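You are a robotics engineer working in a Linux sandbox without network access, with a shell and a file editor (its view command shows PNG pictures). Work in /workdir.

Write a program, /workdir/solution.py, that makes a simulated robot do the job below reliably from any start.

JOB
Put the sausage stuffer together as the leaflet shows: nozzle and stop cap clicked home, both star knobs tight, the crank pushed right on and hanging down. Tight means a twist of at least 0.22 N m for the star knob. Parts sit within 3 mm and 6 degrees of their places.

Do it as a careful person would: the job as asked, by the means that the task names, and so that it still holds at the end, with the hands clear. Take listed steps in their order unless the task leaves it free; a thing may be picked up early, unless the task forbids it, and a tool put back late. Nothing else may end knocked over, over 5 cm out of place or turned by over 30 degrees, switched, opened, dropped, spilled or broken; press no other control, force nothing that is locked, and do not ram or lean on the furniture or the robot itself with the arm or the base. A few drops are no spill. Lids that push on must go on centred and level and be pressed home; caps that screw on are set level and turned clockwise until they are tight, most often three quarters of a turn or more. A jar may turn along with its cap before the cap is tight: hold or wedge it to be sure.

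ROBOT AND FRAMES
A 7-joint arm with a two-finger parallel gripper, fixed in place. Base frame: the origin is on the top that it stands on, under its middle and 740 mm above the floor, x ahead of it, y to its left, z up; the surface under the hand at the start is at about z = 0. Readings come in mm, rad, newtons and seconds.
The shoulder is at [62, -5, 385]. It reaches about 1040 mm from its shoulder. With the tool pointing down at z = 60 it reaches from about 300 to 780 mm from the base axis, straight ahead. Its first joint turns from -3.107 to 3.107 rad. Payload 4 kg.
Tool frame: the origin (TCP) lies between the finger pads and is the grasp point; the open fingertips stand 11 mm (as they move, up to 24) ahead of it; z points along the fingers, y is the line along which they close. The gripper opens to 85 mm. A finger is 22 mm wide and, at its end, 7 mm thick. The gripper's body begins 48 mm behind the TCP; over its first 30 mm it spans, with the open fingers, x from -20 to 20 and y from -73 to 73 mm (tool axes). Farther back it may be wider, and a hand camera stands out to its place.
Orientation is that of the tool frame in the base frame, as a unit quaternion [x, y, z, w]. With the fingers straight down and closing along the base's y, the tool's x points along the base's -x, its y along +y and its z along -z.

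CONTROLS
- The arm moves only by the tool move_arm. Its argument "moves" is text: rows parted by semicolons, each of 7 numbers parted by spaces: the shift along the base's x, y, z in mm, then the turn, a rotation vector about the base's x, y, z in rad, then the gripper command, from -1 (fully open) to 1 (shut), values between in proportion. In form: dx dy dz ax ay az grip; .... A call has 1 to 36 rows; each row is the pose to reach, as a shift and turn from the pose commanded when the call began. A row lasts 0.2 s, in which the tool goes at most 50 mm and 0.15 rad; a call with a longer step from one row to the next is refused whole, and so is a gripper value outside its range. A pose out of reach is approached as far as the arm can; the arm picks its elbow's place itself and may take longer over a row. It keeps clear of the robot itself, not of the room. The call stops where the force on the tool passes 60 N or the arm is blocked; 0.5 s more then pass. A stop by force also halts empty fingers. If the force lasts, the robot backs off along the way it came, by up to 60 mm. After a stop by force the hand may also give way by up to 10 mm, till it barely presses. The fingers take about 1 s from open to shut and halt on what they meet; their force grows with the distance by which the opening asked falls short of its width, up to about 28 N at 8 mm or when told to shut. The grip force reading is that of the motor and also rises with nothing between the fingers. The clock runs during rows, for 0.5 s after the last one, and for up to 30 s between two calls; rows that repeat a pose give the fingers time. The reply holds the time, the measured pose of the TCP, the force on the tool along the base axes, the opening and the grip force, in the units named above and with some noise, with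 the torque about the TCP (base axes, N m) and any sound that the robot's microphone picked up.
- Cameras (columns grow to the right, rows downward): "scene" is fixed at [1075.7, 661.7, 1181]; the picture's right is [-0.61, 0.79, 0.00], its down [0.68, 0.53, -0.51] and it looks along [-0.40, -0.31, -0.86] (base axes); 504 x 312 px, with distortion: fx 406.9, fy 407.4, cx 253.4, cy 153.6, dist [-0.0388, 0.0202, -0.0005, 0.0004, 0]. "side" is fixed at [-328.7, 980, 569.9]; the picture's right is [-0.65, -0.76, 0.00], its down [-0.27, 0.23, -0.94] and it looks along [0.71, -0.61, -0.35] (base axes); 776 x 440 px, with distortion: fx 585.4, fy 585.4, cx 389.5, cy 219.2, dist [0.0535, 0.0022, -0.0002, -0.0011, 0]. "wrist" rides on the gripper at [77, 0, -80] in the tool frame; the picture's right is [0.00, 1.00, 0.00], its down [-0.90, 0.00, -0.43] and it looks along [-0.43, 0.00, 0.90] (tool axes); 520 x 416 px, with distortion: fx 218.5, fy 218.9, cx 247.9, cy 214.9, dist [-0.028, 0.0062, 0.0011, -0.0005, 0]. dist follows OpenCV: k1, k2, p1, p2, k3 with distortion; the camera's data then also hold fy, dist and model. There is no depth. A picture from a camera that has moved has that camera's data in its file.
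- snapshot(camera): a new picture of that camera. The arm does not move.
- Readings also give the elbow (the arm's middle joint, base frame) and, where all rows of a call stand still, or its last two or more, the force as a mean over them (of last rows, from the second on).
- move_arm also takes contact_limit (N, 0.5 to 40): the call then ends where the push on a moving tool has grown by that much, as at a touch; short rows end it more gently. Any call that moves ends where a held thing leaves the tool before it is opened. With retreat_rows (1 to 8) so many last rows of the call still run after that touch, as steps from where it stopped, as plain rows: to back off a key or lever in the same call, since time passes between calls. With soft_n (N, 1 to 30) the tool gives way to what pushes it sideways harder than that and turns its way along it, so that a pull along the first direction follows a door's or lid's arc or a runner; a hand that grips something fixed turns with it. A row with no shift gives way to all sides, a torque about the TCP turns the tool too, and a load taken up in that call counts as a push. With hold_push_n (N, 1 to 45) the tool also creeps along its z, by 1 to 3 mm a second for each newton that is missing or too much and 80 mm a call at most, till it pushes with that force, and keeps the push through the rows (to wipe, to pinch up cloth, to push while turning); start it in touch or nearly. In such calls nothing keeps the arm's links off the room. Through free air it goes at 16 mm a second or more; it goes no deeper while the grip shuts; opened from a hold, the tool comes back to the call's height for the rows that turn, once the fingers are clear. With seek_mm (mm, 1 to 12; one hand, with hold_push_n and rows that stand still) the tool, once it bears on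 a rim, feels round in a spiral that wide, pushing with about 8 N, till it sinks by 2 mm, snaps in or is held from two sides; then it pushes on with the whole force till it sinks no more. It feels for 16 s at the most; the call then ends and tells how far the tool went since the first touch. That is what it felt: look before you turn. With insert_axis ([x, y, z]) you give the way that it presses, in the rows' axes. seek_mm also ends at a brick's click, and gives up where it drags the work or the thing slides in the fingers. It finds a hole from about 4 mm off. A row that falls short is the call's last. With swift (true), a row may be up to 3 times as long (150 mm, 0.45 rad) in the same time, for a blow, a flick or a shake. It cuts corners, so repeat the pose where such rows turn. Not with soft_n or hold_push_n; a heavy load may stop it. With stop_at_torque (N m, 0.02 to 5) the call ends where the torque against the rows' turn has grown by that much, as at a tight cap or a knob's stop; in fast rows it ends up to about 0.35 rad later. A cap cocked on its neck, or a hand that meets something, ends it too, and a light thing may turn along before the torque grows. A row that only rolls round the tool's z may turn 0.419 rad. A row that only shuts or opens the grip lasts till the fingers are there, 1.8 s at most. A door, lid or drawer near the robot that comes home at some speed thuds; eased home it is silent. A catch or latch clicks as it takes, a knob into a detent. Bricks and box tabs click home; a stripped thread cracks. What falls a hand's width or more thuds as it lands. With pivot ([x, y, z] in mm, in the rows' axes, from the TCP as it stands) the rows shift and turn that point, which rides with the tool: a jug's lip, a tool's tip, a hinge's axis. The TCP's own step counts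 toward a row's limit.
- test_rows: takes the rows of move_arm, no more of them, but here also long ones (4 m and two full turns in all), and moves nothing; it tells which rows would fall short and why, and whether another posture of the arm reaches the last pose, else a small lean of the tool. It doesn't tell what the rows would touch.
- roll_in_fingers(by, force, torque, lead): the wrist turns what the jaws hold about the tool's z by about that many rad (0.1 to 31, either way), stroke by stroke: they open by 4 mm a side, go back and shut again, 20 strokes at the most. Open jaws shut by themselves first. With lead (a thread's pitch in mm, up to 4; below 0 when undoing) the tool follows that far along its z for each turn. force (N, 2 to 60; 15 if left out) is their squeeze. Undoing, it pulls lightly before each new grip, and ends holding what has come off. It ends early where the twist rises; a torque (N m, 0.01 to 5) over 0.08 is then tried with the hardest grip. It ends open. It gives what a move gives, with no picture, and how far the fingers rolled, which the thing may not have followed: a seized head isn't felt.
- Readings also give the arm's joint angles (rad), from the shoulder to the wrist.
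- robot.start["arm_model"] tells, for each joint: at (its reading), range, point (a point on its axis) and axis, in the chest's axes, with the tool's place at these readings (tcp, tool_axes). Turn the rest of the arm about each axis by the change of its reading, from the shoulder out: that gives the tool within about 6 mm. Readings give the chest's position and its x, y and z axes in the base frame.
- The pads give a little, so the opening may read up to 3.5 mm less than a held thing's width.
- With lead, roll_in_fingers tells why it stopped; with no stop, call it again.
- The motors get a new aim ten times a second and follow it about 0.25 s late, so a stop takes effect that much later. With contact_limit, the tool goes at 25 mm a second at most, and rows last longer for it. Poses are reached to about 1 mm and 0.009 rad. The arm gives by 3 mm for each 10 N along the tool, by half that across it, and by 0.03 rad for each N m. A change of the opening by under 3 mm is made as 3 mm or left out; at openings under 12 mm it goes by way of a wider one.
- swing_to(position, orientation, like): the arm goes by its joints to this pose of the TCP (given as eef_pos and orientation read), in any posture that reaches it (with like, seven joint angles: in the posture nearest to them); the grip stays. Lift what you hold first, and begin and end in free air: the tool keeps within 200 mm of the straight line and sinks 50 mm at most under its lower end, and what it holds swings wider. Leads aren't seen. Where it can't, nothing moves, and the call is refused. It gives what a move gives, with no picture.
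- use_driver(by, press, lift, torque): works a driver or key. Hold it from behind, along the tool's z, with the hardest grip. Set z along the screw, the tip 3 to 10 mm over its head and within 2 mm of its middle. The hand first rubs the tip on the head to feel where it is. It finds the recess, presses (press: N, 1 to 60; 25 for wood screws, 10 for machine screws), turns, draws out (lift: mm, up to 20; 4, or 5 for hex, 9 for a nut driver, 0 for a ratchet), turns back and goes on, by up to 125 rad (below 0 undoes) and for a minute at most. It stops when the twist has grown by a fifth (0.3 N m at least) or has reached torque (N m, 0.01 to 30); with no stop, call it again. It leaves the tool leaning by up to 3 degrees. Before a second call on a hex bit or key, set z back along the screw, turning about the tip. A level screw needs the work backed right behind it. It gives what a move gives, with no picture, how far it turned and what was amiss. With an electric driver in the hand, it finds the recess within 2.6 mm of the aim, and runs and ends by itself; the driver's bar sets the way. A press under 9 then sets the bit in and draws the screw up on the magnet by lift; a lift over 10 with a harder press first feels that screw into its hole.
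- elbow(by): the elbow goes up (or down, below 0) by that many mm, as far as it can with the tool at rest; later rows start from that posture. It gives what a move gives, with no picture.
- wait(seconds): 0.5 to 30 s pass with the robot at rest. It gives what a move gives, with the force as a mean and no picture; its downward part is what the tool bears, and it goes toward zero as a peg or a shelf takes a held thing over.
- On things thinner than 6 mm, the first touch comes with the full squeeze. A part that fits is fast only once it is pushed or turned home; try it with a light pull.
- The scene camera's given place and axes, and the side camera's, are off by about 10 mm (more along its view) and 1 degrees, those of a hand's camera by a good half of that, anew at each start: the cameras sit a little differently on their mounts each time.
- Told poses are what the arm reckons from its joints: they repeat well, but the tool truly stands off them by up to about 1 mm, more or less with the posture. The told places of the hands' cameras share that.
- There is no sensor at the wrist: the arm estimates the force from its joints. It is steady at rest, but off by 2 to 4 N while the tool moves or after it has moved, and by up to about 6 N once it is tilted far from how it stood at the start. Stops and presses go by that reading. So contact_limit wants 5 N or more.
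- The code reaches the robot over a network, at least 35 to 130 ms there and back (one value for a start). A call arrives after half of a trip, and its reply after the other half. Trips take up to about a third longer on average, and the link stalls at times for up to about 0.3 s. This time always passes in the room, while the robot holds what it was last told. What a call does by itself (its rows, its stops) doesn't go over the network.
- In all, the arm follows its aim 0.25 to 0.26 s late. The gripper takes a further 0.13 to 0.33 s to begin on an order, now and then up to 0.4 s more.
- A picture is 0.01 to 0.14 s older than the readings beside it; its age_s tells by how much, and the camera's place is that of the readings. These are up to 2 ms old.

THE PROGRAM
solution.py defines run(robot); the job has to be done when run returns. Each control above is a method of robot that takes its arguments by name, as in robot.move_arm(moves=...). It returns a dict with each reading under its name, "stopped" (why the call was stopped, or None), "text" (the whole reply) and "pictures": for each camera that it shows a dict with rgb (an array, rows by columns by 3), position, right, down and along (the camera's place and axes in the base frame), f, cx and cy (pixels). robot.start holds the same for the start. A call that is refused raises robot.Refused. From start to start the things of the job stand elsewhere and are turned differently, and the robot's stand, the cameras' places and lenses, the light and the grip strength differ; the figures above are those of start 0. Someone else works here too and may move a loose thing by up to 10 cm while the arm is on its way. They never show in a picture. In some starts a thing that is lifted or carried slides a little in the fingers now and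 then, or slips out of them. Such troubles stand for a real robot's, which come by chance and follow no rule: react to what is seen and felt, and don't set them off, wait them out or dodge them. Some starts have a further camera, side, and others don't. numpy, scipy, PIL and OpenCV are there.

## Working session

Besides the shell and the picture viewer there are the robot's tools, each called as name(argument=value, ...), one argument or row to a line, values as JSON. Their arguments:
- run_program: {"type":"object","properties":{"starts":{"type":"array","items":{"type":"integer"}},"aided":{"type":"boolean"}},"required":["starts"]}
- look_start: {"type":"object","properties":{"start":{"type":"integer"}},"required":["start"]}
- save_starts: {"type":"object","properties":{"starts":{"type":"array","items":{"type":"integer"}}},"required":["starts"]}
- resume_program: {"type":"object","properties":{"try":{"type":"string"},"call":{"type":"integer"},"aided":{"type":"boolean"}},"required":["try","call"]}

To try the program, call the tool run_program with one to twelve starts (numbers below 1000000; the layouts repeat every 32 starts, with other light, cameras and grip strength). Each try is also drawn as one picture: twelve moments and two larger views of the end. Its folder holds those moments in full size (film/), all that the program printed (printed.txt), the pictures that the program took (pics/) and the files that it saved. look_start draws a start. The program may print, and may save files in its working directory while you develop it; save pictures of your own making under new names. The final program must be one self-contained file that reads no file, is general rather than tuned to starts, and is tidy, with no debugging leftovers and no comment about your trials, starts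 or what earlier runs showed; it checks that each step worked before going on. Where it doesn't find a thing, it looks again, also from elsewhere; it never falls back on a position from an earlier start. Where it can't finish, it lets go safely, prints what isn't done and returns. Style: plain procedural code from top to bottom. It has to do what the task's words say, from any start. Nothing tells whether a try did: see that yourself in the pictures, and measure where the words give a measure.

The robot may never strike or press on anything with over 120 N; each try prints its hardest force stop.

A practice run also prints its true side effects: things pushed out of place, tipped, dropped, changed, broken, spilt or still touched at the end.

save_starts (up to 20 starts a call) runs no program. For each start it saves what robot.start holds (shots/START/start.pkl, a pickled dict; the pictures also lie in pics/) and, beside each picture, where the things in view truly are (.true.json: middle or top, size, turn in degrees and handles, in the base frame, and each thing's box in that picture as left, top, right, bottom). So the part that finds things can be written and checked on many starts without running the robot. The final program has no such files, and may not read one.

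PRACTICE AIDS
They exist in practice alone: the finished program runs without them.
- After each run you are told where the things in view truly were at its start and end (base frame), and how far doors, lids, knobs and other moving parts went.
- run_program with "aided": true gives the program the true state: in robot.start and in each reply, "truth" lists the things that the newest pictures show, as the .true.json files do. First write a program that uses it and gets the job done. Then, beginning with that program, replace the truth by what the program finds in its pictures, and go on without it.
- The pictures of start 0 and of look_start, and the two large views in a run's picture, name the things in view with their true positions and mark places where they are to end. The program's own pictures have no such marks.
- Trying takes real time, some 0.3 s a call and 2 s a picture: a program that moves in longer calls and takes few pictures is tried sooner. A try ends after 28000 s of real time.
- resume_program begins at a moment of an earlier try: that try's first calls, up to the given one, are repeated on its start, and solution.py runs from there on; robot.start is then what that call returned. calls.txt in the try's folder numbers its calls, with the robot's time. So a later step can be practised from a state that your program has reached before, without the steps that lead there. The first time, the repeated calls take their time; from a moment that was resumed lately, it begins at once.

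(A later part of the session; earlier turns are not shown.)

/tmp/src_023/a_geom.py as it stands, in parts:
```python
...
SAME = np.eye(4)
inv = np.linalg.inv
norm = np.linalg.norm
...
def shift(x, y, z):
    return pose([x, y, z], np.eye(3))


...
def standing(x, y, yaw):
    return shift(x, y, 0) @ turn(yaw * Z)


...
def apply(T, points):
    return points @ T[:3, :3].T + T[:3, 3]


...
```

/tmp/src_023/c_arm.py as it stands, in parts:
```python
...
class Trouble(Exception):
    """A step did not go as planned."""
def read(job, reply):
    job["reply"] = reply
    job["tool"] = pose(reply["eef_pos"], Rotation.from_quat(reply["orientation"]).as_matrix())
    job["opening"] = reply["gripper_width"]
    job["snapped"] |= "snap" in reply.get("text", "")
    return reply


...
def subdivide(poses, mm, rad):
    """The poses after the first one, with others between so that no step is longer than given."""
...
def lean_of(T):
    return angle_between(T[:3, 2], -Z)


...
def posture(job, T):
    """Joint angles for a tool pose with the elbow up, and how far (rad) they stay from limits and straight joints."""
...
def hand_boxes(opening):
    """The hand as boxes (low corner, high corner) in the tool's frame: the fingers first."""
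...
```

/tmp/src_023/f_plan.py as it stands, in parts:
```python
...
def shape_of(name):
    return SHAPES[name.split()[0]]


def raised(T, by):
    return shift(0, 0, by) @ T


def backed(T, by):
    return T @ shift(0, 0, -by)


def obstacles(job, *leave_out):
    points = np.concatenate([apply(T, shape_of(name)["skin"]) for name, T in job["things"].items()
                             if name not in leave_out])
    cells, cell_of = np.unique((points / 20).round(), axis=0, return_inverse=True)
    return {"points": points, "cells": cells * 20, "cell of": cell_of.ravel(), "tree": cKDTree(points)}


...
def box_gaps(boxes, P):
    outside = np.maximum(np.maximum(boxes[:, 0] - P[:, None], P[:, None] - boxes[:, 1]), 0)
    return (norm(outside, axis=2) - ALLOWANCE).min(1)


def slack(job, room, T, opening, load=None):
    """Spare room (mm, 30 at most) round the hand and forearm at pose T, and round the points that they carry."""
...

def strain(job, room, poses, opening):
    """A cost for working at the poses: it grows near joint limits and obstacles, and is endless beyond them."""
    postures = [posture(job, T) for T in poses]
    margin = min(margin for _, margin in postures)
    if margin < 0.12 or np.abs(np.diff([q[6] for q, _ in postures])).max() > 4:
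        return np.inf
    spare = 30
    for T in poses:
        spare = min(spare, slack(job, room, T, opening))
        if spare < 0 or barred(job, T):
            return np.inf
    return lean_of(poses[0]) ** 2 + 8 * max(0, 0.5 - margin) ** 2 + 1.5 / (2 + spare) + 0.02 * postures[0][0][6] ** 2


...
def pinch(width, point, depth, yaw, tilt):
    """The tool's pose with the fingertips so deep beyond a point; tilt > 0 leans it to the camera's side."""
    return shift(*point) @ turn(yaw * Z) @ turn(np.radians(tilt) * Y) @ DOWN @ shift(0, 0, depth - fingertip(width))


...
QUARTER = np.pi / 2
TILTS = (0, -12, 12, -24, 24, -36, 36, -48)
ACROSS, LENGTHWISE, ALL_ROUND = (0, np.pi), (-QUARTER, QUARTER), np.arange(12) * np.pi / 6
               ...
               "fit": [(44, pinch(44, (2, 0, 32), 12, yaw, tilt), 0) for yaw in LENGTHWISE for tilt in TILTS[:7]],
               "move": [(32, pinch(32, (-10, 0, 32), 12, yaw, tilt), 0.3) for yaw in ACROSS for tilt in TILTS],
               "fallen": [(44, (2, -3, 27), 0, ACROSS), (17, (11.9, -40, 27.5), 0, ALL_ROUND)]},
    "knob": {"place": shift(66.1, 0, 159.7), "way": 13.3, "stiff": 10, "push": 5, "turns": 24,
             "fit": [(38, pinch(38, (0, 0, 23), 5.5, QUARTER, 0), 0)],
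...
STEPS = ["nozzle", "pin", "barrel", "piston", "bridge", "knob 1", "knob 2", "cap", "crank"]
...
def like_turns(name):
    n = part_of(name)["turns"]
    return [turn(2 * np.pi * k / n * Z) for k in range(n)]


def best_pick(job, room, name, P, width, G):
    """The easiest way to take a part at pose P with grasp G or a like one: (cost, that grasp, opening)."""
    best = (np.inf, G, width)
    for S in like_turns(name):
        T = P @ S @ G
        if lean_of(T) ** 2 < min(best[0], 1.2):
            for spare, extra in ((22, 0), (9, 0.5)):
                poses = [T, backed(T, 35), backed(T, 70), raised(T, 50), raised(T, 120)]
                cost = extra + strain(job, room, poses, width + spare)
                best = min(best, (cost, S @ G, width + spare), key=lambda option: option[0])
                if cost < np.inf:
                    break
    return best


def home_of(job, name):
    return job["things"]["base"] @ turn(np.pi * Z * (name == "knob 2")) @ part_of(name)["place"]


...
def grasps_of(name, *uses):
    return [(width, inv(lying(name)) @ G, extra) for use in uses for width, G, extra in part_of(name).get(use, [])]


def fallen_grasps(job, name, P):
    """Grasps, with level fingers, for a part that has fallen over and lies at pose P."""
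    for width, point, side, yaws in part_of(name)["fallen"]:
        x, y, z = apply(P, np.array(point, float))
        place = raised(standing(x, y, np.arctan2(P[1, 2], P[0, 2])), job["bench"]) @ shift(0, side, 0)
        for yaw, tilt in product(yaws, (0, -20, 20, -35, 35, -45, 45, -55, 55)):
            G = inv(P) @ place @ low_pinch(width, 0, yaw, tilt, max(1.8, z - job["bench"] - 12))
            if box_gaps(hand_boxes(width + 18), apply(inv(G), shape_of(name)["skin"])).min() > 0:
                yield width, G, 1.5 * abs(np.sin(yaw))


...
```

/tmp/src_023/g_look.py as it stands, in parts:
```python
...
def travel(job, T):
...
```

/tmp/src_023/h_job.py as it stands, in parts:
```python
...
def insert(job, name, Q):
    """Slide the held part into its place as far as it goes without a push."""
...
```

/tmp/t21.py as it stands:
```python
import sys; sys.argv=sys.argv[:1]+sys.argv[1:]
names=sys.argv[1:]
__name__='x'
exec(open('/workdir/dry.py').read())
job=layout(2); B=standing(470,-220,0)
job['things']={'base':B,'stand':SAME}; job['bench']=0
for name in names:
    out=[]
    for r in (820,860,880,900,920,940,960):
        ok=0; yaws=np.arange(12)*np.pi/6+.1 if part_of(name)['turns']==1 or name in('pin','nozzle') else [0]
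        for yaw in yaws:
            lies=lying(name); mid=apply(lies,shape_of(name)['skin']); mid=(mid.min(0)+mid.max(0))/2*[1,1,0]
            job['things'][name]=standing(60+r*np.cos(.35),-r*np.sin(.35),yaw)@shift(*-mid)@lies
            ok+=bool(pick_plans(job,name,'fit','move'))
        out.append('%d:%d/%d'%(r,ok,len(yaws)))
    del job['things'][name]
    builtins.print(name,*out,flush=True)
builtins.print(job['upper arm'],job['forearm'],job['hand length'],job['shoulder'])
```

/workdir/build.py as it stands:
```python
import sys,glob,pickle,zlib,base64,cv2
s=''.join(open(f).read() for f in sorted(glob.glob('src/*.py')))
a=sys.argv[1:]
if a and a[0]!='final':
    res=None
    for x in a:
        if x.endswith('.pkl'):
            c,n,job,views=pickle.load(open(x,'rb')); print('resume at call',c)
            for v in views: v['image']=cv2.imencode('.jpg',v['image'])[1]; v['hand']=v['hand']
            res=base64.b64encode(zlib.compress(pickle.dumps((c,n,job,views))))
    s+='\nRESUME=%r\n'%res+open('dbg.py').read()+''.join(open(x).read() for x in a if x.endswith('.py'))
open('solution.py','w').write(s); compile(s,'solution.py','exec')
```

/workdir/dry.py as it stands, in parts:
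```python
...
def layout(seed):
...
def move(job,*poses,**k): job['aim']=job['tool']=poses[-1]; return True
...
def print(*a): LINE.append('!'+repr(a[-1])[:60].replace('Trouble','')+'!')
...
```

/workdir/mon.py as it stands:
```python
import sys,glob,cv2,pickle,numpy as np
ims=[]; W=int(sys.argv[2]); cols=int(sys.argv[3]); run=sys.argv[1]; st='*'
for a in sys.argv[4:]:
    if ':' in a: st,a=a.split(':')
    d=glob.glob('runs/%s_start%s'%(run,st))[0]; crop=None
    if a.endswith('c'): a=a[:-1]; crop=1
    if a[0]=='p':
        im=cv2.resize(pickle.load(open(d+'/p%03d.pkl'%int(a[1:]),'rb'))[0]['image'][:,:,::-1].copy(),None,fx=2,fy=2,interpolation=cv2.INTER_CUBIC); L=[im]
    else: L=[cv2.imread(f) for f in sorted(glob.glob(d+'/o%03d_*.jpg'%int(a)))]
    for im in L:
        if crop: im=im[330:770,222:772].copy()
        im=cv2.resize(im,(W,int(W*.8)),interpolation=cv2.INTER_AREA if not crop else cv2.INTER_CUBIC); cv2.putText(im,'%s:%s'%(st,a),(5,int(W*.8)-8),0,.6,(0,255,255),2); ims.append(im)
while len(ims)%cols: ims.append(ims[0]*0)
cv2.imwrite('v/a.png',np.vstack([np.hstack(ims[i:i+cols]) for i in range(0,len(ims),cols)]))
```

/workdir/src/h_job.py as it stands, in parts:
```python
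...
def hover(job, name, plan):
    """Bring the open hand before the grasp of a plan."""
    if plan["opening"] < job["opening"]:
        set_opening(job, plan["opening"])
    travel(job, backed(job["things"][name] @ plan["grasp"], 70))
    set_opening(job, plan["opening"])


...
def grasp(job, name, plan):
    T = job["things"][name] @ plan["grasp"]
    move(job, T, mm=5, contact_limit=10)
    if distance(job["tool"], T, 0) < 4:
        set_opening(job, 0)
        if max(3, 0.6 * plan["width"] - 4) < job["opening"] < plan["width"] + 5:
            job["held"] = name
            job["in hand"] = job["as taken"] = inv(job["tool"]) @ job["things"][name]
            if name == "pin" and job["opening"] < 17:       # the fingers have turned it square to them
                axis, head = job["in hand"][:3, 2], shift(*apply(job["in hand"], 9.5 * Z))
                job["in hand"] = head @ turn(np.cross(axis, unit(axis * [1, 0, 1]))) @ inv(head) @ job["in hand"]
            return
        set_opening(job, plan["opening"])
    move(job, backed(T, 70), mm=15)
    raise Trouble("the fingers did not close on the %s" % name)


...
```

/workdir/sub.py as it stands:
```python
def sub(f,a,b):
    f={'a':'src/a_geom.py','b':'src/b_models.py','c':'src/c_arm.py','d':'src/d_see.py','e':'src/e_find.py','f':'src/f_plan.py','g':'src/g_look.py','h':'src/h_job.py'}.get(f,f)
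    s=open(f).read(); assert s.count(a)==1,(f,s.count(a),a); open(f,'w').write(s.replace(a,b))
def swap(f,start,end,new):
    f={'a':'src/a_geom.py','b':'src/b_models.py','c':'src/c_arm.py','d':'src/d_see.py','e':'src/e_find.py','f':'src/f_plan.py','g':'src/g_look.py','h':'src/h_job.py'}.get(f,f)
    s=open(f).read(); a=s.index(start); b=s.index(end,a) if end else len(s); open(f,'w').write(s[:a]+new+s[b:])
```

```bash
cd /workdir && cat > /tmp/e3.py <<'E'
import sys; sys.path.insert(0,'/workdir')
from sub import *
swap('f','def best_pick(','def home_of(','''def stand_off(job, T):
    """Where the hand waits before a grasp: back along the fingers or, where the arm is stretched out, above it."""
    back = backed(T, 70)
    return back if posture(job, back)[1] > 0.12 or norm(T[:2, 3]) < 750 else raised(backed(T, 10), 65)


def best_pick(job, room, name, P, width, G):
    """The easiest way to take a part at pose P with grasp G or a like one: (cost, that grasp, opening)."""
    best = (np.inf, G, width)
    for S in like_turns(name):
        T = P @ S @ G
        if lean_of(T) ** 2 < min(best[0], 1.2):
            halfway, start = subdivide([T, stand_off(job, T)], 40, 1)
            for spare, extra in ((22, 0), (9, 0.5)):
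                cost = extra + strain(job, room, [T, halfway, start, raised(T, 50), raised(T, 120)], width + spare)
                if cost < np.inf and clears(name, inv(P) @ halfway, width + spare):
                    best = min(best, (cost, S @ G, width + spare), key=lambda option: option[0])
                    break
    return best


''')
sub('f','''def best_pick(''','''def clears(name, G, opening):
    """Whether the open hand, at pose G on a part, stays off that part."""
    return box_gaps(hand_boxes(opening), apply(inv(G), shape_of(name)["skin"])).min() > -0.9


def best_pick(''')
sub('f','''            if box_gaps(hand_boxes(width + 18), apply(inv(G), shape_of(name)["skin"])).min() > 0:''','''            if clears(name, G, width + 16):''')
sub('f','''TILTS = (0, -12, 12, -24, 24, -36, 36, -48)''','''TILTS = (0, -12, 12, -24, 24, -36, 36, -42, -48, -53)''')
sub('f','''for yaw in ACROSS for tilt in TILTS],
               "fallen": [(44''','''for yaw in ACROSS for tilt in TILTS]
               + [(44, pinch(44, (2, 0, 32), 9, yaw, tilt), 0) for yaw in LENGTHWISE for tilt in TILTS[7:]],
               "fallen": [(44''')
sub('h','''    travel(job, backed(job["things"][name] @ plan["grasp"], 70))''','''    travel(job, stand_off(job, job["things"][name] @ plan["grasp"]))''')
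sub('h','''    T = job["things"][name] @ plan["grasp"]
    move(job, T, mm=5, contact_limit=10)''','''    start, T = job["aim"], job["things"][name] @ plan["grasp"]
    move(job, T, mm=5, contact_limit=10)''')
sub('h','''    move(job, backed(T, 70), mm=15)
    raise Trouble("the fingers''','''    move(job, start, mm=15)
    raise Trouble("the fingers''')
E
python3 /tmp/e3.py; export OMP_NUM_THREADS=1; sed -i 's/(820,860,880,900,920,940,960)/(860,880,900,920,940,960,970)/' /tmp/t21.py; (python3 /tmp/t21.py bridge crank piston barrel > /tmp/d1.txt 2>&1 &); python3 /tmp/t21.py "knob 1" cap nozzle pin; sleep 6; cat /tmp/d1.txt
cat > /tmp/t22.py <<'E'
__name__='x'
exec(open('/workdir/dry.py').read())
for name in STEPS:
    if name=='knob 2': continue
    bad=[]
    for use in('fit','move','press'):
        for k,(w,G,e) in enumerate(grasps_of(name,use)):
            for sp in (22,9):
                if not clears(name,backed(G,35),w+sp) or not clears(name,G,w+sp): bad.append((use,k,sp,'half'*(not clears(name,backed(G,35),w+sp))))
    builtins.print(name,len(bad),bad[:12])
E
python3 /tmp/t22.py
```

```text
knob 1 860:1/1 880:1/1 900:1/1 920:1/1 940:1/1 960:0/1 970:0/1
cap 860:1/1 880:1/1 900:1/1 920:1/1 940:1/1 960:0/1 970:0/1
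nozzle 860:12/12 880:12/12 900:12/12 920:11/12 940:10/12 960:4/12 970:2/12
pin 860:10/12 880:10/12 900:8/12 920:7/12 940:2/12 960:0/12 970:0/12
420.8241081497114 314.37811628674154 309.50016155084637 [ 59.9   0.  384.9]
bridge 860:12/12 880:12/12 900:10/12 920:7/12 940:3/12 960:0/12 970:0/12
crank 860:12/12 880:12/12 900:12/12 920:10/12 940:7/12 960:4/12 970:1/12
piston 860:1/1 880:1/1 900:1/1 920:1/1 940:1/1 960:1/1 970:1/1
barrel 860:1/1 880:0/1 900:0/1 920:0/1 940:0/1 960:0/1 970:0/1
420.8241081497114 314.37811628674154 309.50016155084637 [ 59.9   0.  384.9]
nozzle 0 []
pin 0 []
barrel 0 []
piston 0 []
bridge 11 [('move', 3, 9, ''), ('move', 5, 9, ''), ('move', 7, 9, ''), ('move', 14, 9, ''), ('move', 16, 9, ''), ('move', 17, 22, ''), ('move', 17, 9, ''), ('move', 18, 22, ''), ('move', 18, 9, ''), ('move', 19, 22, ''), ('move', 19, 9, '')]
knob 1 0 []
cap 0 []
crank 0 []
```

```bash
cd /workdir && python3 - <<'E'
from sub import *
sub('f','''cost < np.inf and clears(name, inv(P) @ halfway, width + spare):''','''cost < np.inf and all(clears(name, inv(P) @ way, width + spare) for way in (T, halfway)):''')
E
cat > /tmp/t23.py <<'E'
__name__='x'
exec(open('/workdir/dry.py').read())
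job=layout(2); B=standing(470,-220,0)
job['things']={'base':B,'stand':SAME}; job['bench']=0
P=standing(972,-328,np.radians(70))@shift(0,26.8,0); job['things']['bridge']=P
builtins.print(P[:3,3], np.hypot(P[0,3]-60,P[1,3]))
room=obstacles(job,'bridge')
for yaw in LENGTHWISE:
  for tilt in (-42,-48,-51,-54,-57):
    T=P@pinch(44,(2,0,32),9,yaw,tilt)
    if posture(job,T)[0][3]>0: builtins.print(yaw,tilt,T[:3,3].round(),[ (np.round(posture(job,W)[0][3:6],2).tolist()) for W in (T,stand_off(job,T),raised(T,120))], slack(job,room,T,66))
builtins.print(job['limits'])
E
python3 /tmp/t23.py
```

```text
[ 946.81623776 -318.83386016    0.        ] 942.3895531805404
-1.5707963267948966 -42 [ 939. -314.   42.] [[0.02, 0.01, 0.67], [0.77, 0.02, 0.3], [0.31, 0.01, 0.67]] 20.475334247495606
-1.5707963267948966 -48 [ 938. -314.   41.] [[0.47, 0.02, 0.27], [0.64, 0.02, 0.27], [0.6, 0.02, 0.36]] 19.976322256729535
-1.5707963267948966 -51 [ 938. -313.   40.] [[0.56, 0.04, 0.15], [0.73, 0.04, 0.15], [0.7, 0.03, 0.24]] 19.771817287273485
-1.5707963267948966 -54 [ 937. -313.   40.] [[0.62, 0.19, 0.04], [0.79, 0.19, 0.04], [0.77, 0.06, 0.12]] 19.59808798617161
-1.5707963267948966 -57 [ 937. -313.   39.] [[0.68, 3.04, 0.07], [0.85, 3.04, 0.07], [0.83, 0.53, 0.01]] 19.455610533362453
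[[-3.05433  3.05433]
 [-2.19911  2.19911]
 [-3.05433  3.05433]
 [ 0.03491  2.53073]
 [-3.05433  3.05433]
 [-2.04204  2.04204]
 [-3.05433  3.05433]]
```

```bash
cd /workdir && python3 - <<'E'
from sub import *
sub('f','''TILTS = (0, -12, 12, -24, 24, -36, 36, -42, -48, -53)''','''TILTS = (0, -12, 12, -24, 24, -36, 36, -42, -46, -49, -52)''')
sub('f','''    if margin < 0.12 or np.abs''','''    if margin < (0.02 if stretched(poses[0]) else 0.12) or np.abs''')
sub('f','''    return lean_of(poses[0]) ** 2 + 8 * max(0, 0.5 - margin) ** 2 + 1.5 / (2 + spare) + 0.02 * postures[0][0][6] ** 2''','''    awkward = 8 * max(0, 0.5 - margin) ** 2 + 30 * max(0, 0.12 - margin) + 0.02 * postures[0][0][6] ** 2
    return lean_of(poses[0]) ** 2 + awkward + 1.5 / (2 + spare)''')
sub('f','''def strain(''','''def stretched(T):
    return norm(T[:2, 3]) > 870


def strain(''')
sub('f','''    return back if posture(job, back)[1] > 0.12 or norm(T[:2, 3]) < 750 else raised(backed(T, 10), 65)''','''    return raised(backed(T, 10), 65) if stretched(T) and posture(job, back)[1] < 0.12 else back''')
E
export OMP_NUM_THREADS=1; sed -i 's/(860,880,900,920,940,960,970)/(840,860,880,900,920,940,960,970,985)/' /tmp/t21.py; (python3 /tmp/t21.py bridge crank piston > /tmp/d1.txt 2>&1 &); python3 /tmp/t21.py "knob 1" cap nozzle pin; sleep 12; cat /tmp/d1.txt
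```

```text
knob 1 840:1/1 860:1/1 880:1/1 900:1/1 920:1/1 940:1/1 960:1/1 970:0/1 985:0/1
cap 840:1/1 860:1/1 880:1/1 900:1/1 920:1/1 940:1/1 960:1/1 970:0/1 985:0/1
nozzle 840:12/12 860:12/12 880:12/12 900:12/12 920:11/12 940:11/12 960:7/12 970:4/12 985:3/12
pin 840:10/12 860:10/12 880:10/12 900:9/12 920:7/12 940:3/12 960:1/12 970:0/12 985:0/12
420.8241081497114 314.37811628674154 309.50016155084637 [ 59.9   0.  384.9]
bridge 840:12/12 860:12/12 880:11/12 900:8/12 920:6/12 940:4/12 960:2/12 970:2/12 985:1/12
crank 840:12/12 860:12/12 880:12/12 900:12/12 920:12/12 940:12/12 960:9/12 970:6/12 985:5/12
piston 840:1/1 860:1/1 880:1/1 900:1/1 920:1/1 940:1/1 960:1/1 970:1/1 985:0/1
420.8241081497114 314.37811628674154 309.50016155084637 [ 59.9   0.  384.9]
```

```bash
cd /workdir && export OMP_NUM_THREADS=1; (timeout 400 python3 dry.py 0 3 102 > /tmp/d1.txt 2>&1 &) ; timeout 400 python3 dry.py 9 103 1003 | cut -c1-250; cut -c1-250 /tmp/d1.txt; python3 build.py debug; rm -rf /tmp/src_024; cp -r src /tmp/src_024
```

```text
9 ok (pin0>90) noz15 pin45 bar7 pis24 bri0 kno0 (kno24>0) kno0 cap12 (cra30>0) cra60 noz19 33s
103 ok noz19 pin25 bar7 pis12 bri0 (kno24>0) kno0 kno0 cap12 (cra24>0) cra55 noz19 26s
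1003 ok noz19 (bar47>88) (pin15>90) pin45 (bar54>0) bar7 (pis36>102) (pis55>0) pis0 (bri55>0) bri24 (kno45>0) kno0 (kno45>90) (kno45>0) kno0 (cap35>0) cap0 (cra35>90) (cra35>0) cra45 noz19 248s
0 ok noz15 (pin30>90) pin35 bar7 pis12 bri24 (kno24>0) kno0 (kno12>0) kno0 (cap24>0) cap0 (cra24>0) cra60 noz19 50s
3 ok noz0 pin25 bar7 pis12 bri0 (kno12>0) kno0 (kno12>0) kno0 cap12 (cra24>0) cra55 noz19 37s
102 ok (cap0>0) noz12 pin45 bar7 pis0 bri24 (kno12>0) kno0 (kno24>0) kno0 cap0 (cra24>0) cra50 noz19 53s
```

run_program(
  starts=[20,52,16,17,19,25,48,49,57,59],
  aided=true,
)

```text
start 20: the program ran to its end; ended at 1853 s after 976 calls; force stops 0; side effects: none; picture: runs/024_start20/film.png
truly, at the start (base frame, mm): locking pin middle [232.0, -289.0, 8.0], turned 18.0 degrees; stuffer barrel middle [290.0, -159.0, 50.0], turned 145.0 degrees; stuffer piston middle [86.0, -240.0, 89.0], turned -165.0 degrees; gearbox bridge middle [972.0, -328.0, 22.0], turned 70.0 degrees; stuffer crank middle [834.0, -206.0, 29.0], turned 120.0 degrees; stuffer nozzle middle [659.0, -351.0, 26.0], turned 124.0 degrees; star knob middle [496.0, -148.0, 15.0], turned -177.0 degrees; star knob middle [633.0, -174.0, 15.0], turned 135.0 degrees; round stop cap middle [168.0, -332.0, 14.0], turned -5.0 degrees; leaflet middle [406.0, 72.0, 133.0], turned 12.0 degrees; pin block middle [300.0, -370.0, 20.0], turned 0.0 degrees; nozzle rest middle [657.0, -352.0, 13.0], turned 34.0 degrees
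truly, at the end (base frame, mm): locking pin middle [482.0, -290.0, 41.0], turned 150.0 degrees; stuffer barrel middle [469.0, -221.0, 102.0], turned 72.0 degrees; stuffer piston middle [469.0, -220.0, 141.0], turned -46.0 degrees; gearbox bridge middle [470.0, -247.0, 174.0], turned 0.0 degrees; stuffer crank middle [834.0, -206.0, 29.0], turned 120.0 degrees; stuffer nozzle middle [470.0, -337.0, 27.0], turned -173.0 degrees; star knob middle [496.0, -148.0, 15.0], turned -177.0 degrees; star knob middle [536.0, -220.0, 177.0], turned -41.0 degrees; round stop cap middle [168.0, -332.0, 14.0], turned -5.0 degrees; nozzle rest middle [656.0, -352.0, 13.0], turned 34.0 degrees; pin block middle [300.0, -370.0, 20.0], turned 0.0 degrees
done: ['knob 1'] troubles 10 ['the knob 2 is not to be seen', 'the nozzle slipped'] sim 1853 s
calls 976 pictures 134 real 2693 s

start 52: the program ran to its end; ended at 1650 s after 798 calls; force stops 0; side effects: none; picture: runs/024_start52/film.png
truly, at the start (base frame, mm): locking pin middle [232.0, -289.0, 8.0], turned 18.0 degrees; stuffer barrel middle [290.0, -159.0, 50.0], turned 145.0 degrees; stuffer piston middle [86.0, -240.0, 89.0], turned -165.0 degrees; gearbox bridge middle [972.0, -328.0, 22.0], turned 70.0 degrees; stuffer crank middle [834.0, -206.0, 29.0], turned 120.0 degrees; stuffer nozzle middle [659.0, -351.0, 26.0], turned 124.0 degrees; star knob middle [496.0, -148.0, 15.0], turned -177.0 degrees; star knob middle [633.0, -174.0, 15.0], turned 135.0 degrees; round stop cap middle [168.0, -332.0, 14.0], turned -5.0 degrees; pin block middle [300.0, -370.0, 20.0], turned 0.0 degrees; nozzle rest middle [657.0, -352.0, 13.0], turned 34.0 degrees; leaflet middle [406.0, 72.0, 133.0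], turned 12.0 degrees
truly, at the end (base frame, mm): locking pin middle [482.0, -289.0, 41.0], turned 151.0 degrees; stuffer barrel middle [469.0, -221.0, 102.0], turned 83.0 degrees; stuffer piston middle [469.0, -220.0, 141.0], turned -44.0 degrees; gearbox bridge middle [470.0, -248.0, 174.0], turned 0.0 degrees; stuffer crank middle [482.0, -299.0, 147.0], turned 0.0 degrees; stuffer nozzle middle [470.0, -337.0, 27.0], turned 0.0 degrees; star knob middle [404.0, -220.0, 175.0], turned 92.0 degrees; star knob middle [536.0, -220.0, 175.0], turned 138.0 degrees; round stop cap middle [469.0, -220.0, 234.0], turned 63.0 degrees; nozzle rest middle [656.0, -352.0, 13.0], turned 34.0 degrees; pin block middle [300.0, -370.0, 20.0], turned 0.0 degrees
done: ['crank'] troubles 2 ['the knob 2 is not to be seen', 'the bridge slipped'] sim 1650 s
calls 798 pictures 98 real 2570 s

start 16: the program ran to its end; ended at 1358 s after 600 calls; force stops 0; side effects: none; picture: runs/024_start16/film.png
truly, at the start (base frame, mm): locking pin middle [356.0, -95.0, 8.0], turned -104.0 degrees; stuffer barrel middle [599.0, -162.0, 50.0], turned 138.0 degrees; stuffer piston middle [382.0, -355.0, 89.0], turned -5.0 degrees; gearbox bridge middle [857.0, -178.0, 22.0], turned 100.0 degrees; stuffer crank middle [763.0, -386.0, 29.0], turned 169.0 degrees; stuffer nozzle middle [619.0, -349.0, 26.0], turned 77.0 degrees; star knob middle [512.0, -338.0, 15.0], turned 162.0 degrees; star knob middle [588.0, -273.0, 15.0], turned -153.0 degrees; round stop cap middle [193.0, -296.0, 14.0], turned -48.0 degrees; pin block middle [250.0, -370.0, 20.0], turned 0.0 degrees
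truly, at the end (base frame, mm): locking pin middle [432.0, -289.0, 41.0], turned 117.0 degrees; stuffer barrel middle [420.0, -220.0, 102.0], turned 153.0 degrees; stuffer piston middle [420.0, -220.0, 141.0], turned 8.0 degrees; gearbox bridge middle [419.0, -248.0, 174.0], turned 0.0 degrees; stuffer crank middle [432.0, -298.0, 147.0], turned 0.0 degrees; stuffer nozzle middle [420.0, -337.0, 26.0], turned 168.0 degrees; star knob middle [354.0, -220.0, 175.0], turned 109.0 degrees; star knob middle [486.0, -220.0, 175.0], turned -104.0 degrees; round stop cap middle [420.0, -220.0, 234.0], turned -18.0 degrees; nozzle rest middle [616.0, -349.0, 13.0], turned -13.0 degrees; pin block middle [250.0, -370.0, 20.0], turned 0.0 degrees
done: ['crank'] troubles 0 [] sim 1358 s
calls 600 pictures 70 real 2104 s

start 17: the program ran to its end; ended at 1724 s after 860 calls; force stops 0; side effects: none; picture: runs/024_start17/film.png
truly, at the start (base frame, mm): locking pin middle [168.0, -317.0, 8.0], turned -31.0 degrees; stuffer barrel middle [251.0, -195.0, 50.0], turned -51.0 degrees; stuffer piston middle [23.0, -380.0, 89.0], turned 112.0 degrees; gearbox bridge middle [707.0, -181.0, 22.0], turned 160.0 degrees; stuffer crank middle [812.0, -376.0, 29.0], turned 30.0 degrees; stuffer nozzle middle [614.0, -380.0, 26.0], turned 78.0 degrees; star knob middle [558.0, -273.0, 15.0], turned 48.0 degrees; star knob middle [725.0, -395.0, 15.0], turned 75.0 degrees; round stop cap middle [276.0, -296.0, 14.0], turned -139.0 degrees; pin block middle [250.0, -370.0, 20.0], turned 0.0 degrees; leaflet middle [390.0, 15.0, 133.0], turned 3.0 degrees
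truly, at the end (base frame, mm): locking pin middle [432.0, -289.0, 41.0], turned 162.0 degrees; stuffer barrel middle [420.0, -220.0, 102.0], turned -79.0 degrees; stuffer piston middle [420.0, -219.0, 141.0], turned 175.0 degrees; gearbox bridge middle [419.0, -247.0, 174.0], turned 0.0 degrees; stuffer crank middle [431.0, -298.0, 147.0], turned 0.0 degrees; stuffer nozzle middle [420.0, -337.0, 26.0], turned 170.0 degrees; star knob middle [486.0, -220.0, 175.0], turned -20.0 degrees; star knob middle [354.0, -220.0, 175.0], turned 113.0 degrees; round stop cap middle [420.0, -219.0, 234.0], turned -90.0 degrees; leaflet middle [390.0, 15.0, 133.0], turned 3.0 degrees; nozzle rest middle [611.0, -379.0, 13.0], turned -12.0 degrees; pin block middle [250.0, -374.0, 20.0], turned 5.0 degrees
done: ['crank'] troubles 4 ['the barrel slipped', 'the bridge slipped'] sim 1724 s
calls 860 pictures 105 real 2462 s

start 19: the program ran to its end; ended at 1229 s after 540 calls; force stops 0; side effects: none; picture: runs/024_start19/film.png
truly, at the start (base frame, mm): locking pin middle [306.0, -408.0, 8.0], turned 113.0 degrees; stuffer barrel middle [120.0, -220.0, 50.0], turned -40.0 degrees; stuffer piston middle [-5.0, -322.0, 89.0], turned 89.0 degrees; gearbox bridge middle [533.0, -157.0, 22.0], turned -69.0 degrees; stuffer crank middle [804.0, -242.0, 29.0], turned 96.0 degrees; stuffer nozzle middle [493.0, -414.0, 26.0], turned 85.0 degrees; star knob middle [546.0, -290.0, 15.0], turned 94.0 degrees; star knob middle [649.0, -297.0, 15.0], turned 122.0 degrees; round stop cap middle [122.0, -402.0, 14.0], turned -133.0 degrees; leaflet middle [407.0, 101.0, 133.0], turned -2.0 degrees
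truly, at the end (base frame, mm): locking pin middle [382.0, -289.0, 41.0], turned -86.0 degrees; stuffer barrel middle [370.0, -219.0, 102.0], turned -40.0 degrees; stuffer piston middle [370.0, -219.0, 141.0], turned 166.0 degrees; gearbox bridge middle [369.0, -246.0, 174.0], turned 0.0 degrees; stuffer crank middle [382.0, -297.0, 147.0], turned 0.0 degrees; stuffer nozzle middle [370.0, -337.0, 26.0], turned 3.0 degrees; star knob middle [436.0, -220.0, 175.0], turned 105.0 degrees; star knob middle [304.0, -220.0, 175.0], turned 49.0 degrees; round stop cap middle [370.0, -219.0, 234.0], turned -88.0 degrees; nozzle rest middle [490.0, -414.0, 13.0], turned -5.0 degrees; pin block middle [200.0, -370.0, 20.0], turned 0.0 degrees
done: ['crank'] troubles 0 [] sim 1229 s
calls 540 pictures 63 real 1993 s

start 25: the program ran to its end; ended at 1441 s after 645 calls; force stops 0; side effects: none; picture: runs/024_start25/film.png
truly, at the start (base frame, mm): locking pin middle [646.0, -135.0, 8.0], turned -93.0 degrees; stuffer barrel middle [632.0, -385.0, 50.0], turned 10.0 degrees; stuffer piston middle [842.0, -448.0, 89.0], turned -74.0 degrees; gearbox bridge middle [302.0, -96.0, 22.0], turned -43.0 degrees; stuffer crank middle [381.0, 168.0, 29.0], turned -79.0 degrees; stuffer nozzle middle [498.0, 73.0, 26.0], turned -163.0 degrees; star knob middle [481.0, -116.0, 15.0], turned 177.0 degrees; star knob middle [424.0, -18.0, 15.0], turned 178.0 degrees; round stop cap middle [728.0, -165.0, 14.0], turned -171.0 degrees; leaflet middle [300.0, -388.0, 133.0], turned 137.0 degrees
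truly, at the end (base frame, mm): locking pin middle [571.0, -162.0, 41.0], turned 49.0 degrees; stuffer barrel middle [531.0, -219.0, 102.0], turned 10.0 degrees; stuffer piston middle [532.0, -219.0, 141.0], turned -15.0 degrees; gearbox bridge middle [550.0, -200.0, 174.0], turned 135.0 degrees; stuffer crank middle [577.0, -156.0, 147.0], turned 134.0 degrees; stuffer nozzle middle [613.0, -137.0, 27.0], turned -46.0 degrees; star knob middle [577.0, -266.0, 175.0], turned -44.0 degrees; star knob middle [484.0, -172.0, 175.0], turned 152.0 degrees; round stop cap middle [532.0, -219.0, 234.0], turned 174.0 degrees; leaflet middle [300.0, -388.0, 133.0], turned 137.0 degrees; pin block middle [757.0, -233.0, 20.0], turned 135.0 degrees
done: ['crank'] troubles 1 ['no clear way for the hand'] sim 1441 s
calls 645 pictures 76 real 2183 s

start 48: the program ran to its end; ended at 1910 s after 989 calls; force stops 0; side effects: none; picture: runs/024_start48/film.png
truly, at the start (base frame, mm): locking pin middle [356.0, -95.0, 8.0], turned -104.0 degrees; stuffer barrel middle [599.0, -162.0, 50.0], turned 138.0 degrees; stuffer piston middle [382.0, -355.0, 89.0], turned -5.0 degrees; gearbox bridge middle [857.0, -179.0, 22.0], turned 100.0 degrees; stuffer crank middle [763.0, -387.0, 29.0], turned 169.0 degrees; stuffer nozzle middle [619.0, -349.0, 26.0], turned 77.0 degrees; star knob middle [512.0, -338.0, 15.0], turned 162.0 degrees; star knob middle [588.0, -273.0, 15.0], turned -153.0 degrees; round stop cap middle [193.0, -296.0, 14.0], turned -48.0 degrees
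truly, at the end (base frame, mm): locking pin middle [431.0, -290.0, 41.0], turned -44.0 degrees; stuffer barrel middle [420.0, -221.0, 102.0], turned 153.0 degrees; stuffer piston middle [420.0, -221.0, 141.0], turned 5.0 degrees; gearbox bridge middle [419.0, -248.0, 174.0], turned 0.0 degrees; stuffer crank middle [432.0, -299.0, 147.0], turned 0.0 degrees; stuffer nozzle middle [420.0, -337.0, 27.0], turned -180.0 degrees; star knob middle [354.0, -220.0, 175.0], turned 101.0 degrees; star knob middle [486.0, -220.0, 175.0], turned -100.0 degrees; round stop cap middle [420.0, -221.0, 234.0], turned -4.0 degrees; nozzle rest middle [616.0, -349.0, 13.0], turned -13.0 degrees; pin block middle [250.0, -370.0, 20.0], turned 0.0 degrees
done: ['crank'] troubles 5 ['the pin slipped', 'the fingers did not close on the pin', 'the bridge slipped', 'the crank slipped'] sim 1910 s
calls 989 pictures 121 real 2870 s

start 49: the program ran to its end; ended at 1250 s after 547 calls; force stops 0; side effects: none; picture: runs/024_start49/film.png
truly, at the start (base frame, mm): locking pin middle [168.0, -317.0, 8.0], turned -31.0 degrees; stuffer barrel middle [251.0, -195.0, 50.0], turned -51.0 degrees; stuffer piston middle [23.0, -380.0, 89.0], turned 112.0 degrees; gearbox bridge middle [707.0, -181.0, 22.0], turned 160.0 degrees; stuffer crank middle [812.0, -376.0, 29.0], turned 30.0 degrees; stuffer nozzle middle [614.0, -380.0, 26.0], turned 78.0 degrees; star knob middle [558.0, -273.0, 15.0], turned 48.0 degrees; star knob middle [725.0, -395.0, 15.0], turned 75.0 degrees; round stop cap middle [276.0, -296.0, 14.0], turned -139.0 degrees; pin block middle [250.0, -370.0, 20.0], turned 0.0 degrees; nozzle rest middle [611.0, -379.0, 13.0], turned -12.0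 degrees
truly, at the end (base frame, mm): locking pin middle [432.0, -289.0, 41.0], turned 151.0 degrees; stuffer barrel middle [419.0, -220.0, 102.0], turned -67.0 degrees; stuffer piston middle [420.0, -220.0, 141.0], turned 166.0 degrees; gearbox bridge middle [419.0, -248.0, 174.0], turned 0.0 degrees; stuffer crank middle [432.0, -299.0, 147.0], turned 0.0 degrees; stuffer nozzle middle [420.0, -337.0, 26.0], turned 166.0 degrees; star knob middle [486.0, -220.0, 175.0], turned 32.0 degrees; star knob middle [354.0, -220.0, 175.0], turned 20.0 degrees; round stop cap middle [420.0, -220.0, 234.0], turned -94.0 degrees; leaflet middle [390.0, 15.0, 133.0], turned 3.0 degrees; nozzle rest middle [611.0, -379.0, 13.0], turned -12.0 degrees; pin block middle [250.0, -370.0, 20.0], turned 0.0 degrees
done: ['crank'] troubles 0 [] sim 1250 s
calls 547 pictures 64 real 1884 s

start 57: the program ran to its end; ended at 1850 s after 920 calls; force stops 0; side effects: none; picture: runs/024_start57/film.png
truly, at the start (base frame, mm): locking pin middle [646.0, -135.0, 8.0], turned -93.0 degrees; stuffer barrel middle [632.0, -385.0, 50.0], turned 10.0 degrees; stuffer piston middle [842.0, -448.0, 89.0], turned -74.0 degrees; gearbox bridge middle [302.0, -96.0, 22.0], turned -43.0 degrees; stuffer crank middle [381.0, 168.0, 29.0], turned -79.0 degrees; stuffer nozzle middle [498.0, 73.0, 26.0], turned -163.0 degrees; star knob middle [481.0, -116.0, 15.0], turned 177.0 degrees; star knob middle [424.0, -18.0, 15.0], turned 178.0 degrees; round stop cap middle [728.0, -165.0, 14.0], turned -171.0 degrees; nozzle rest middle [499.0, 69.0, 13.0], turned 107.0 degrees; leaflet middle [300.0, -388.0, 133.0], turned 137.0 degrees
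truly, at the end (base frame, mm): locking pin middle [572.0, -162.0, 41.0], turned -122.0 degrees; stuffer barrel middle [531.0, -219.0, 102.0], turned 10.0 degrees; stuffer piston middle [530.0, -219.0, 141.0], turned 15.0 degrees; gearbox bridge middle [550.0, -200.0, 174.0], turned 135.0 degrees; stuffer crank middle [577.0, -156.0, 147.0], turned 135.0 degrees; stuffer nozzle middle [613.0, -136.0, 27.0], turned -45.0 degrees; star knob middle [577.0, -266.0, 175.0], turned -47.0 degrees; star knob middle [484.0, -172.0, 175.0], turned 169.0 degrees; round stop cap middle [530.0, -219.0, 234.0], turned -172.0 degrees; pin block middle [757.0, -233.0, 20.0], turned 135.0 degrees
done: ['crank'] troubles 4 ['the fingers did not close on the pin', 'the crank slipped', 'the fingers did not close on the crank'] sim 1850 s
calls 920 pictures 108 real 2619 s

start 59: the program ran to its end; ended at 1831 s after 940 calls; force stops 0; side effects: none; picture: runs/024_start59/film.png
truly, at the start (base frame, mm): locking pin middle [353.0, -5.0, 8.0], turned -157.0 degrees; stuffer barrel middle [290.0, 108.0, 50.0], turned -12.0 degrees; stuffer piston middle [311.0, -147.0, 89.0], turned -81.0 degrees; gearbox bridge middle [596.0, 453.0, 22.0], turned -139.0 degrees; stuffer crank middle [817.0, 516.0, 29.0], turned 0.0 degrees; stuffer nozzle middle [757.0, 185.0, 26.0], turned 141.0 degrees; star knob middle [614.0, 286.0, 15.0], turned 67.0 degrees; star knob middle [801.0, 313.0, 15.0], turned 117.0 degrees; round stop cap middle [396.0, -187.0, 14.0], turned -129.0 degrees; pin block middle [474.0, -49.0, 20.0], turned 45.0 degrees; nozzle rest middle [755.0, 182.0, 13.0], turned 51.0 degrees
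truly, at the end (base frame, mm): locking pin middle [546.0, 136.0, 41.0], turned 50.0 degrees; stuffer barrel middle [488.0, 177.0, 102.0], turned -55.0 degrees; stuffer piston middle [488.0, 177.0, 141.0], turned -20.0 degrees; gearbox bridge middle [507.0, 157.0, 174.0], turned 45.0 degrees; stuffer crank middle [552.0, 130.0, 147.0], turned 45.0 degrees; stuffer nozzle middle [570.0, 94.0, 27.0], turned -137.0 degrees; star knob middle [535.0, 224.0, 175.0], turned 87.0 degrees; star knob middle [441.0, 130.0, 175.0], turned 96.0 degrees; round stop cap middle [488.0, 177.0, 234.0], turned -62.0 degrees; pin block middle [474.0, -49.0, 20.0], turned 45.0 degrees
done: ['crank'] troubles 2 ['the pin slipped', 'the cap slipped'] sim 1830 s
calls 940 pictures 110 real 2596 s
```

```bash
cd /workdir; grep -n "knob 2\|Trouble" runs/024_start20/log.txt | cut -c1-170 | head -24; echo; grep -n "knob 2\|Trouble" runs/024_start52/log.txt | cut -c1-170 | head -14; python3 mon.py 024 520 3 20:p1 20:p2 20:p3 20:p4 20:p5 20:p6
```

```text
1:  sightings knob 2 pic 8 []
2:  sightings knob 2 pic 11 ['0.11 [-240.  134.   18.] tip 88', '0.09 [-257.  129.   19.] tip 2', '0.09 [-221.  119.   17.] tip 66']
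3:  sightings knob 2 pic 14 ['0.13 [-411.  110.   15.] tip 65', '0.11 [-404.  112.   18.] tip 67', '0.10 [-371.  144.   16.] tip 1']
4:  sightings knob 2 pic 17 []
10:Trouble: the nozzle slipped
105:== knob 2 (call 473, 1408 s real)
106:  sightings knob 2 pic 64 ['0.14 [21. 72. 18.] tip 176', '0.13 [26. 85. 17.] tip 60', '0.13 [26. 76. 18.] tip 91']
107:  sightings knob 2 pic 67 ['0.18 [-22.  11.  17.] tip 87', '0.12 [-533.  129.   18.] tip 63', '0.11 [-548.  112.   17.] tip 89']
108:  sightings knob 2 pic 70 ['0.24 [26. 72. 17.] tip 1', '0.18 [29. 78. 16.] tip 61', '0.17 [26. 73. 18.] tip 89']
109:Trouble: the knob 2 is not to be seen
110:== knob 2 (call 534, 1575 s real)
111:  sightings knob 2 pic 73 ['0.21 [-291. -111.   22.] tip 83', '0.14 [26. 75. 17.] tip 88', '0.13 [25. 86. 17.] tip 61']
112:  sightings knob 2 pic 76 ['0.19 [-13.  10.  19.] tip 86', '0.12 [-538.  112.   17.] tip 72', '0.11 [-543.  111.   19.] tip 87']
113:  sightings knob 2 pic 79 ['0.24 [26. 72. 17.] tip 1', '0.18 [25. 81. 17.] tip 60', '0.18 [22. 75. 17.] tip 59']
114:Trouble: the knob 2 is not to be seen
115:== knob 2 (call 596, 1741 s real)
116:  sightings knob 2 pic 82 ['0.15 [20. 74. 18.] tip 59', '0.13 [21. 72. 18.] tip 175', '0.13 [26. 75. 18.] tip 91']
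117:  sightings knob 2 pic 85 ['0.16 [-15.   8.  18.] tip 91', '0.11 [-549.  113.   16.] tip 72', '0.11 [-368.  150.   18.] tip 69']
118:  sightings knob 2 pic 88 ['0.25 [26. 72. 17.] tip 1', '0.19 [25. 79. 17.] tip 59', '0.17 [25. 74. 18.] tip 85']
119:Trouble: the knob 2 is not to be seen
120:== knob 2 (call 658, 1913 s real)
121:  sightings knob 2 pic 91 ['0.13 [26. 75. 18.] tip 89', '0.13 [23. 83. 16.] tip 63', '0.11 [21. 71. 15.] tip 177']
122:  sightings knob 2 pic 94 ['0.18 [-17.   4.  16.] tip 61', '0.17 [-17.   7.  18.] tip 92', '0.13 [-534.  130.   18.] tip 61']
123:  sightings knob 2 pic 97 ['0.23 [26. 72. 17.] tip 1', '0.17 [26. 78. 17.] tip 65', '0.16 [33. 76. 11.] tip 174']

1:  sightings knob 2 pic 8 ['0.11 [-294. -112.   16.] tip 0']
2:  sightings knob 2 pic 11 ['0.17 [-252.  143.   15.] tip 67', '0.14 [-263.  136.   17.] tip 64', '0.13 [-269.  140.   19.] tip 88']
3:  sightings knob 2 pic 14 ['0.15 [-440.  108.   19.] tip 2', '0.15 [-423.  107.   20.] tip 97', '0.14 [-551.  111.   14.] tip 67']
4:  sightings knob 2 pic 17 []
63:Trouble: the bridge slipped
102:== knob 2 (call 465, 1454 s real)
103:  sightings knob 2 pic 63 ['0.16 [20. 84. 16.] tip 74', '0.16 [23. 74. 18.] tip 171', '0.15 [56. 76. 17.] tip 62']
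104:  sightings knob 2 pic 66 ['0.22 [-24.   2.  16.] tip 67', '0.21 [-12.   5.  18.] tip 93', '0.17 [-422.  106.   17.] tip 60']
105:  sightings knob 2 pic 69 ['0.33 [26. 73. 16.] tip 1', '0.23 [22. 74. 18.] tip 65', '0.22 [22. 74. 18.] tip 67']
106:  sightings knob 2 pic 72 ['0.43 [26. 73. 16.] tip 0', '0.29 [22. 73. 19.] tip 46', '0.25 [21. 71. 17.] tip 60']
107: plan knob 2 None 
108: plan knob 2 cost 0.7 lean 24>24 width 38 opening 60 to tip 0
109:  approach knob 2 pic 74 ok sup 0.48 col 0.87 [0.0 -0.1 0.3 | 0.0 -0.0 -0.1] w=60.4
110:  look_in_hand knob 2 pic 75 ok sup 0.36 col 0.94 [0.7 -0.3 -0.9 | 0.4 0.1 0.2] w=37.6
```

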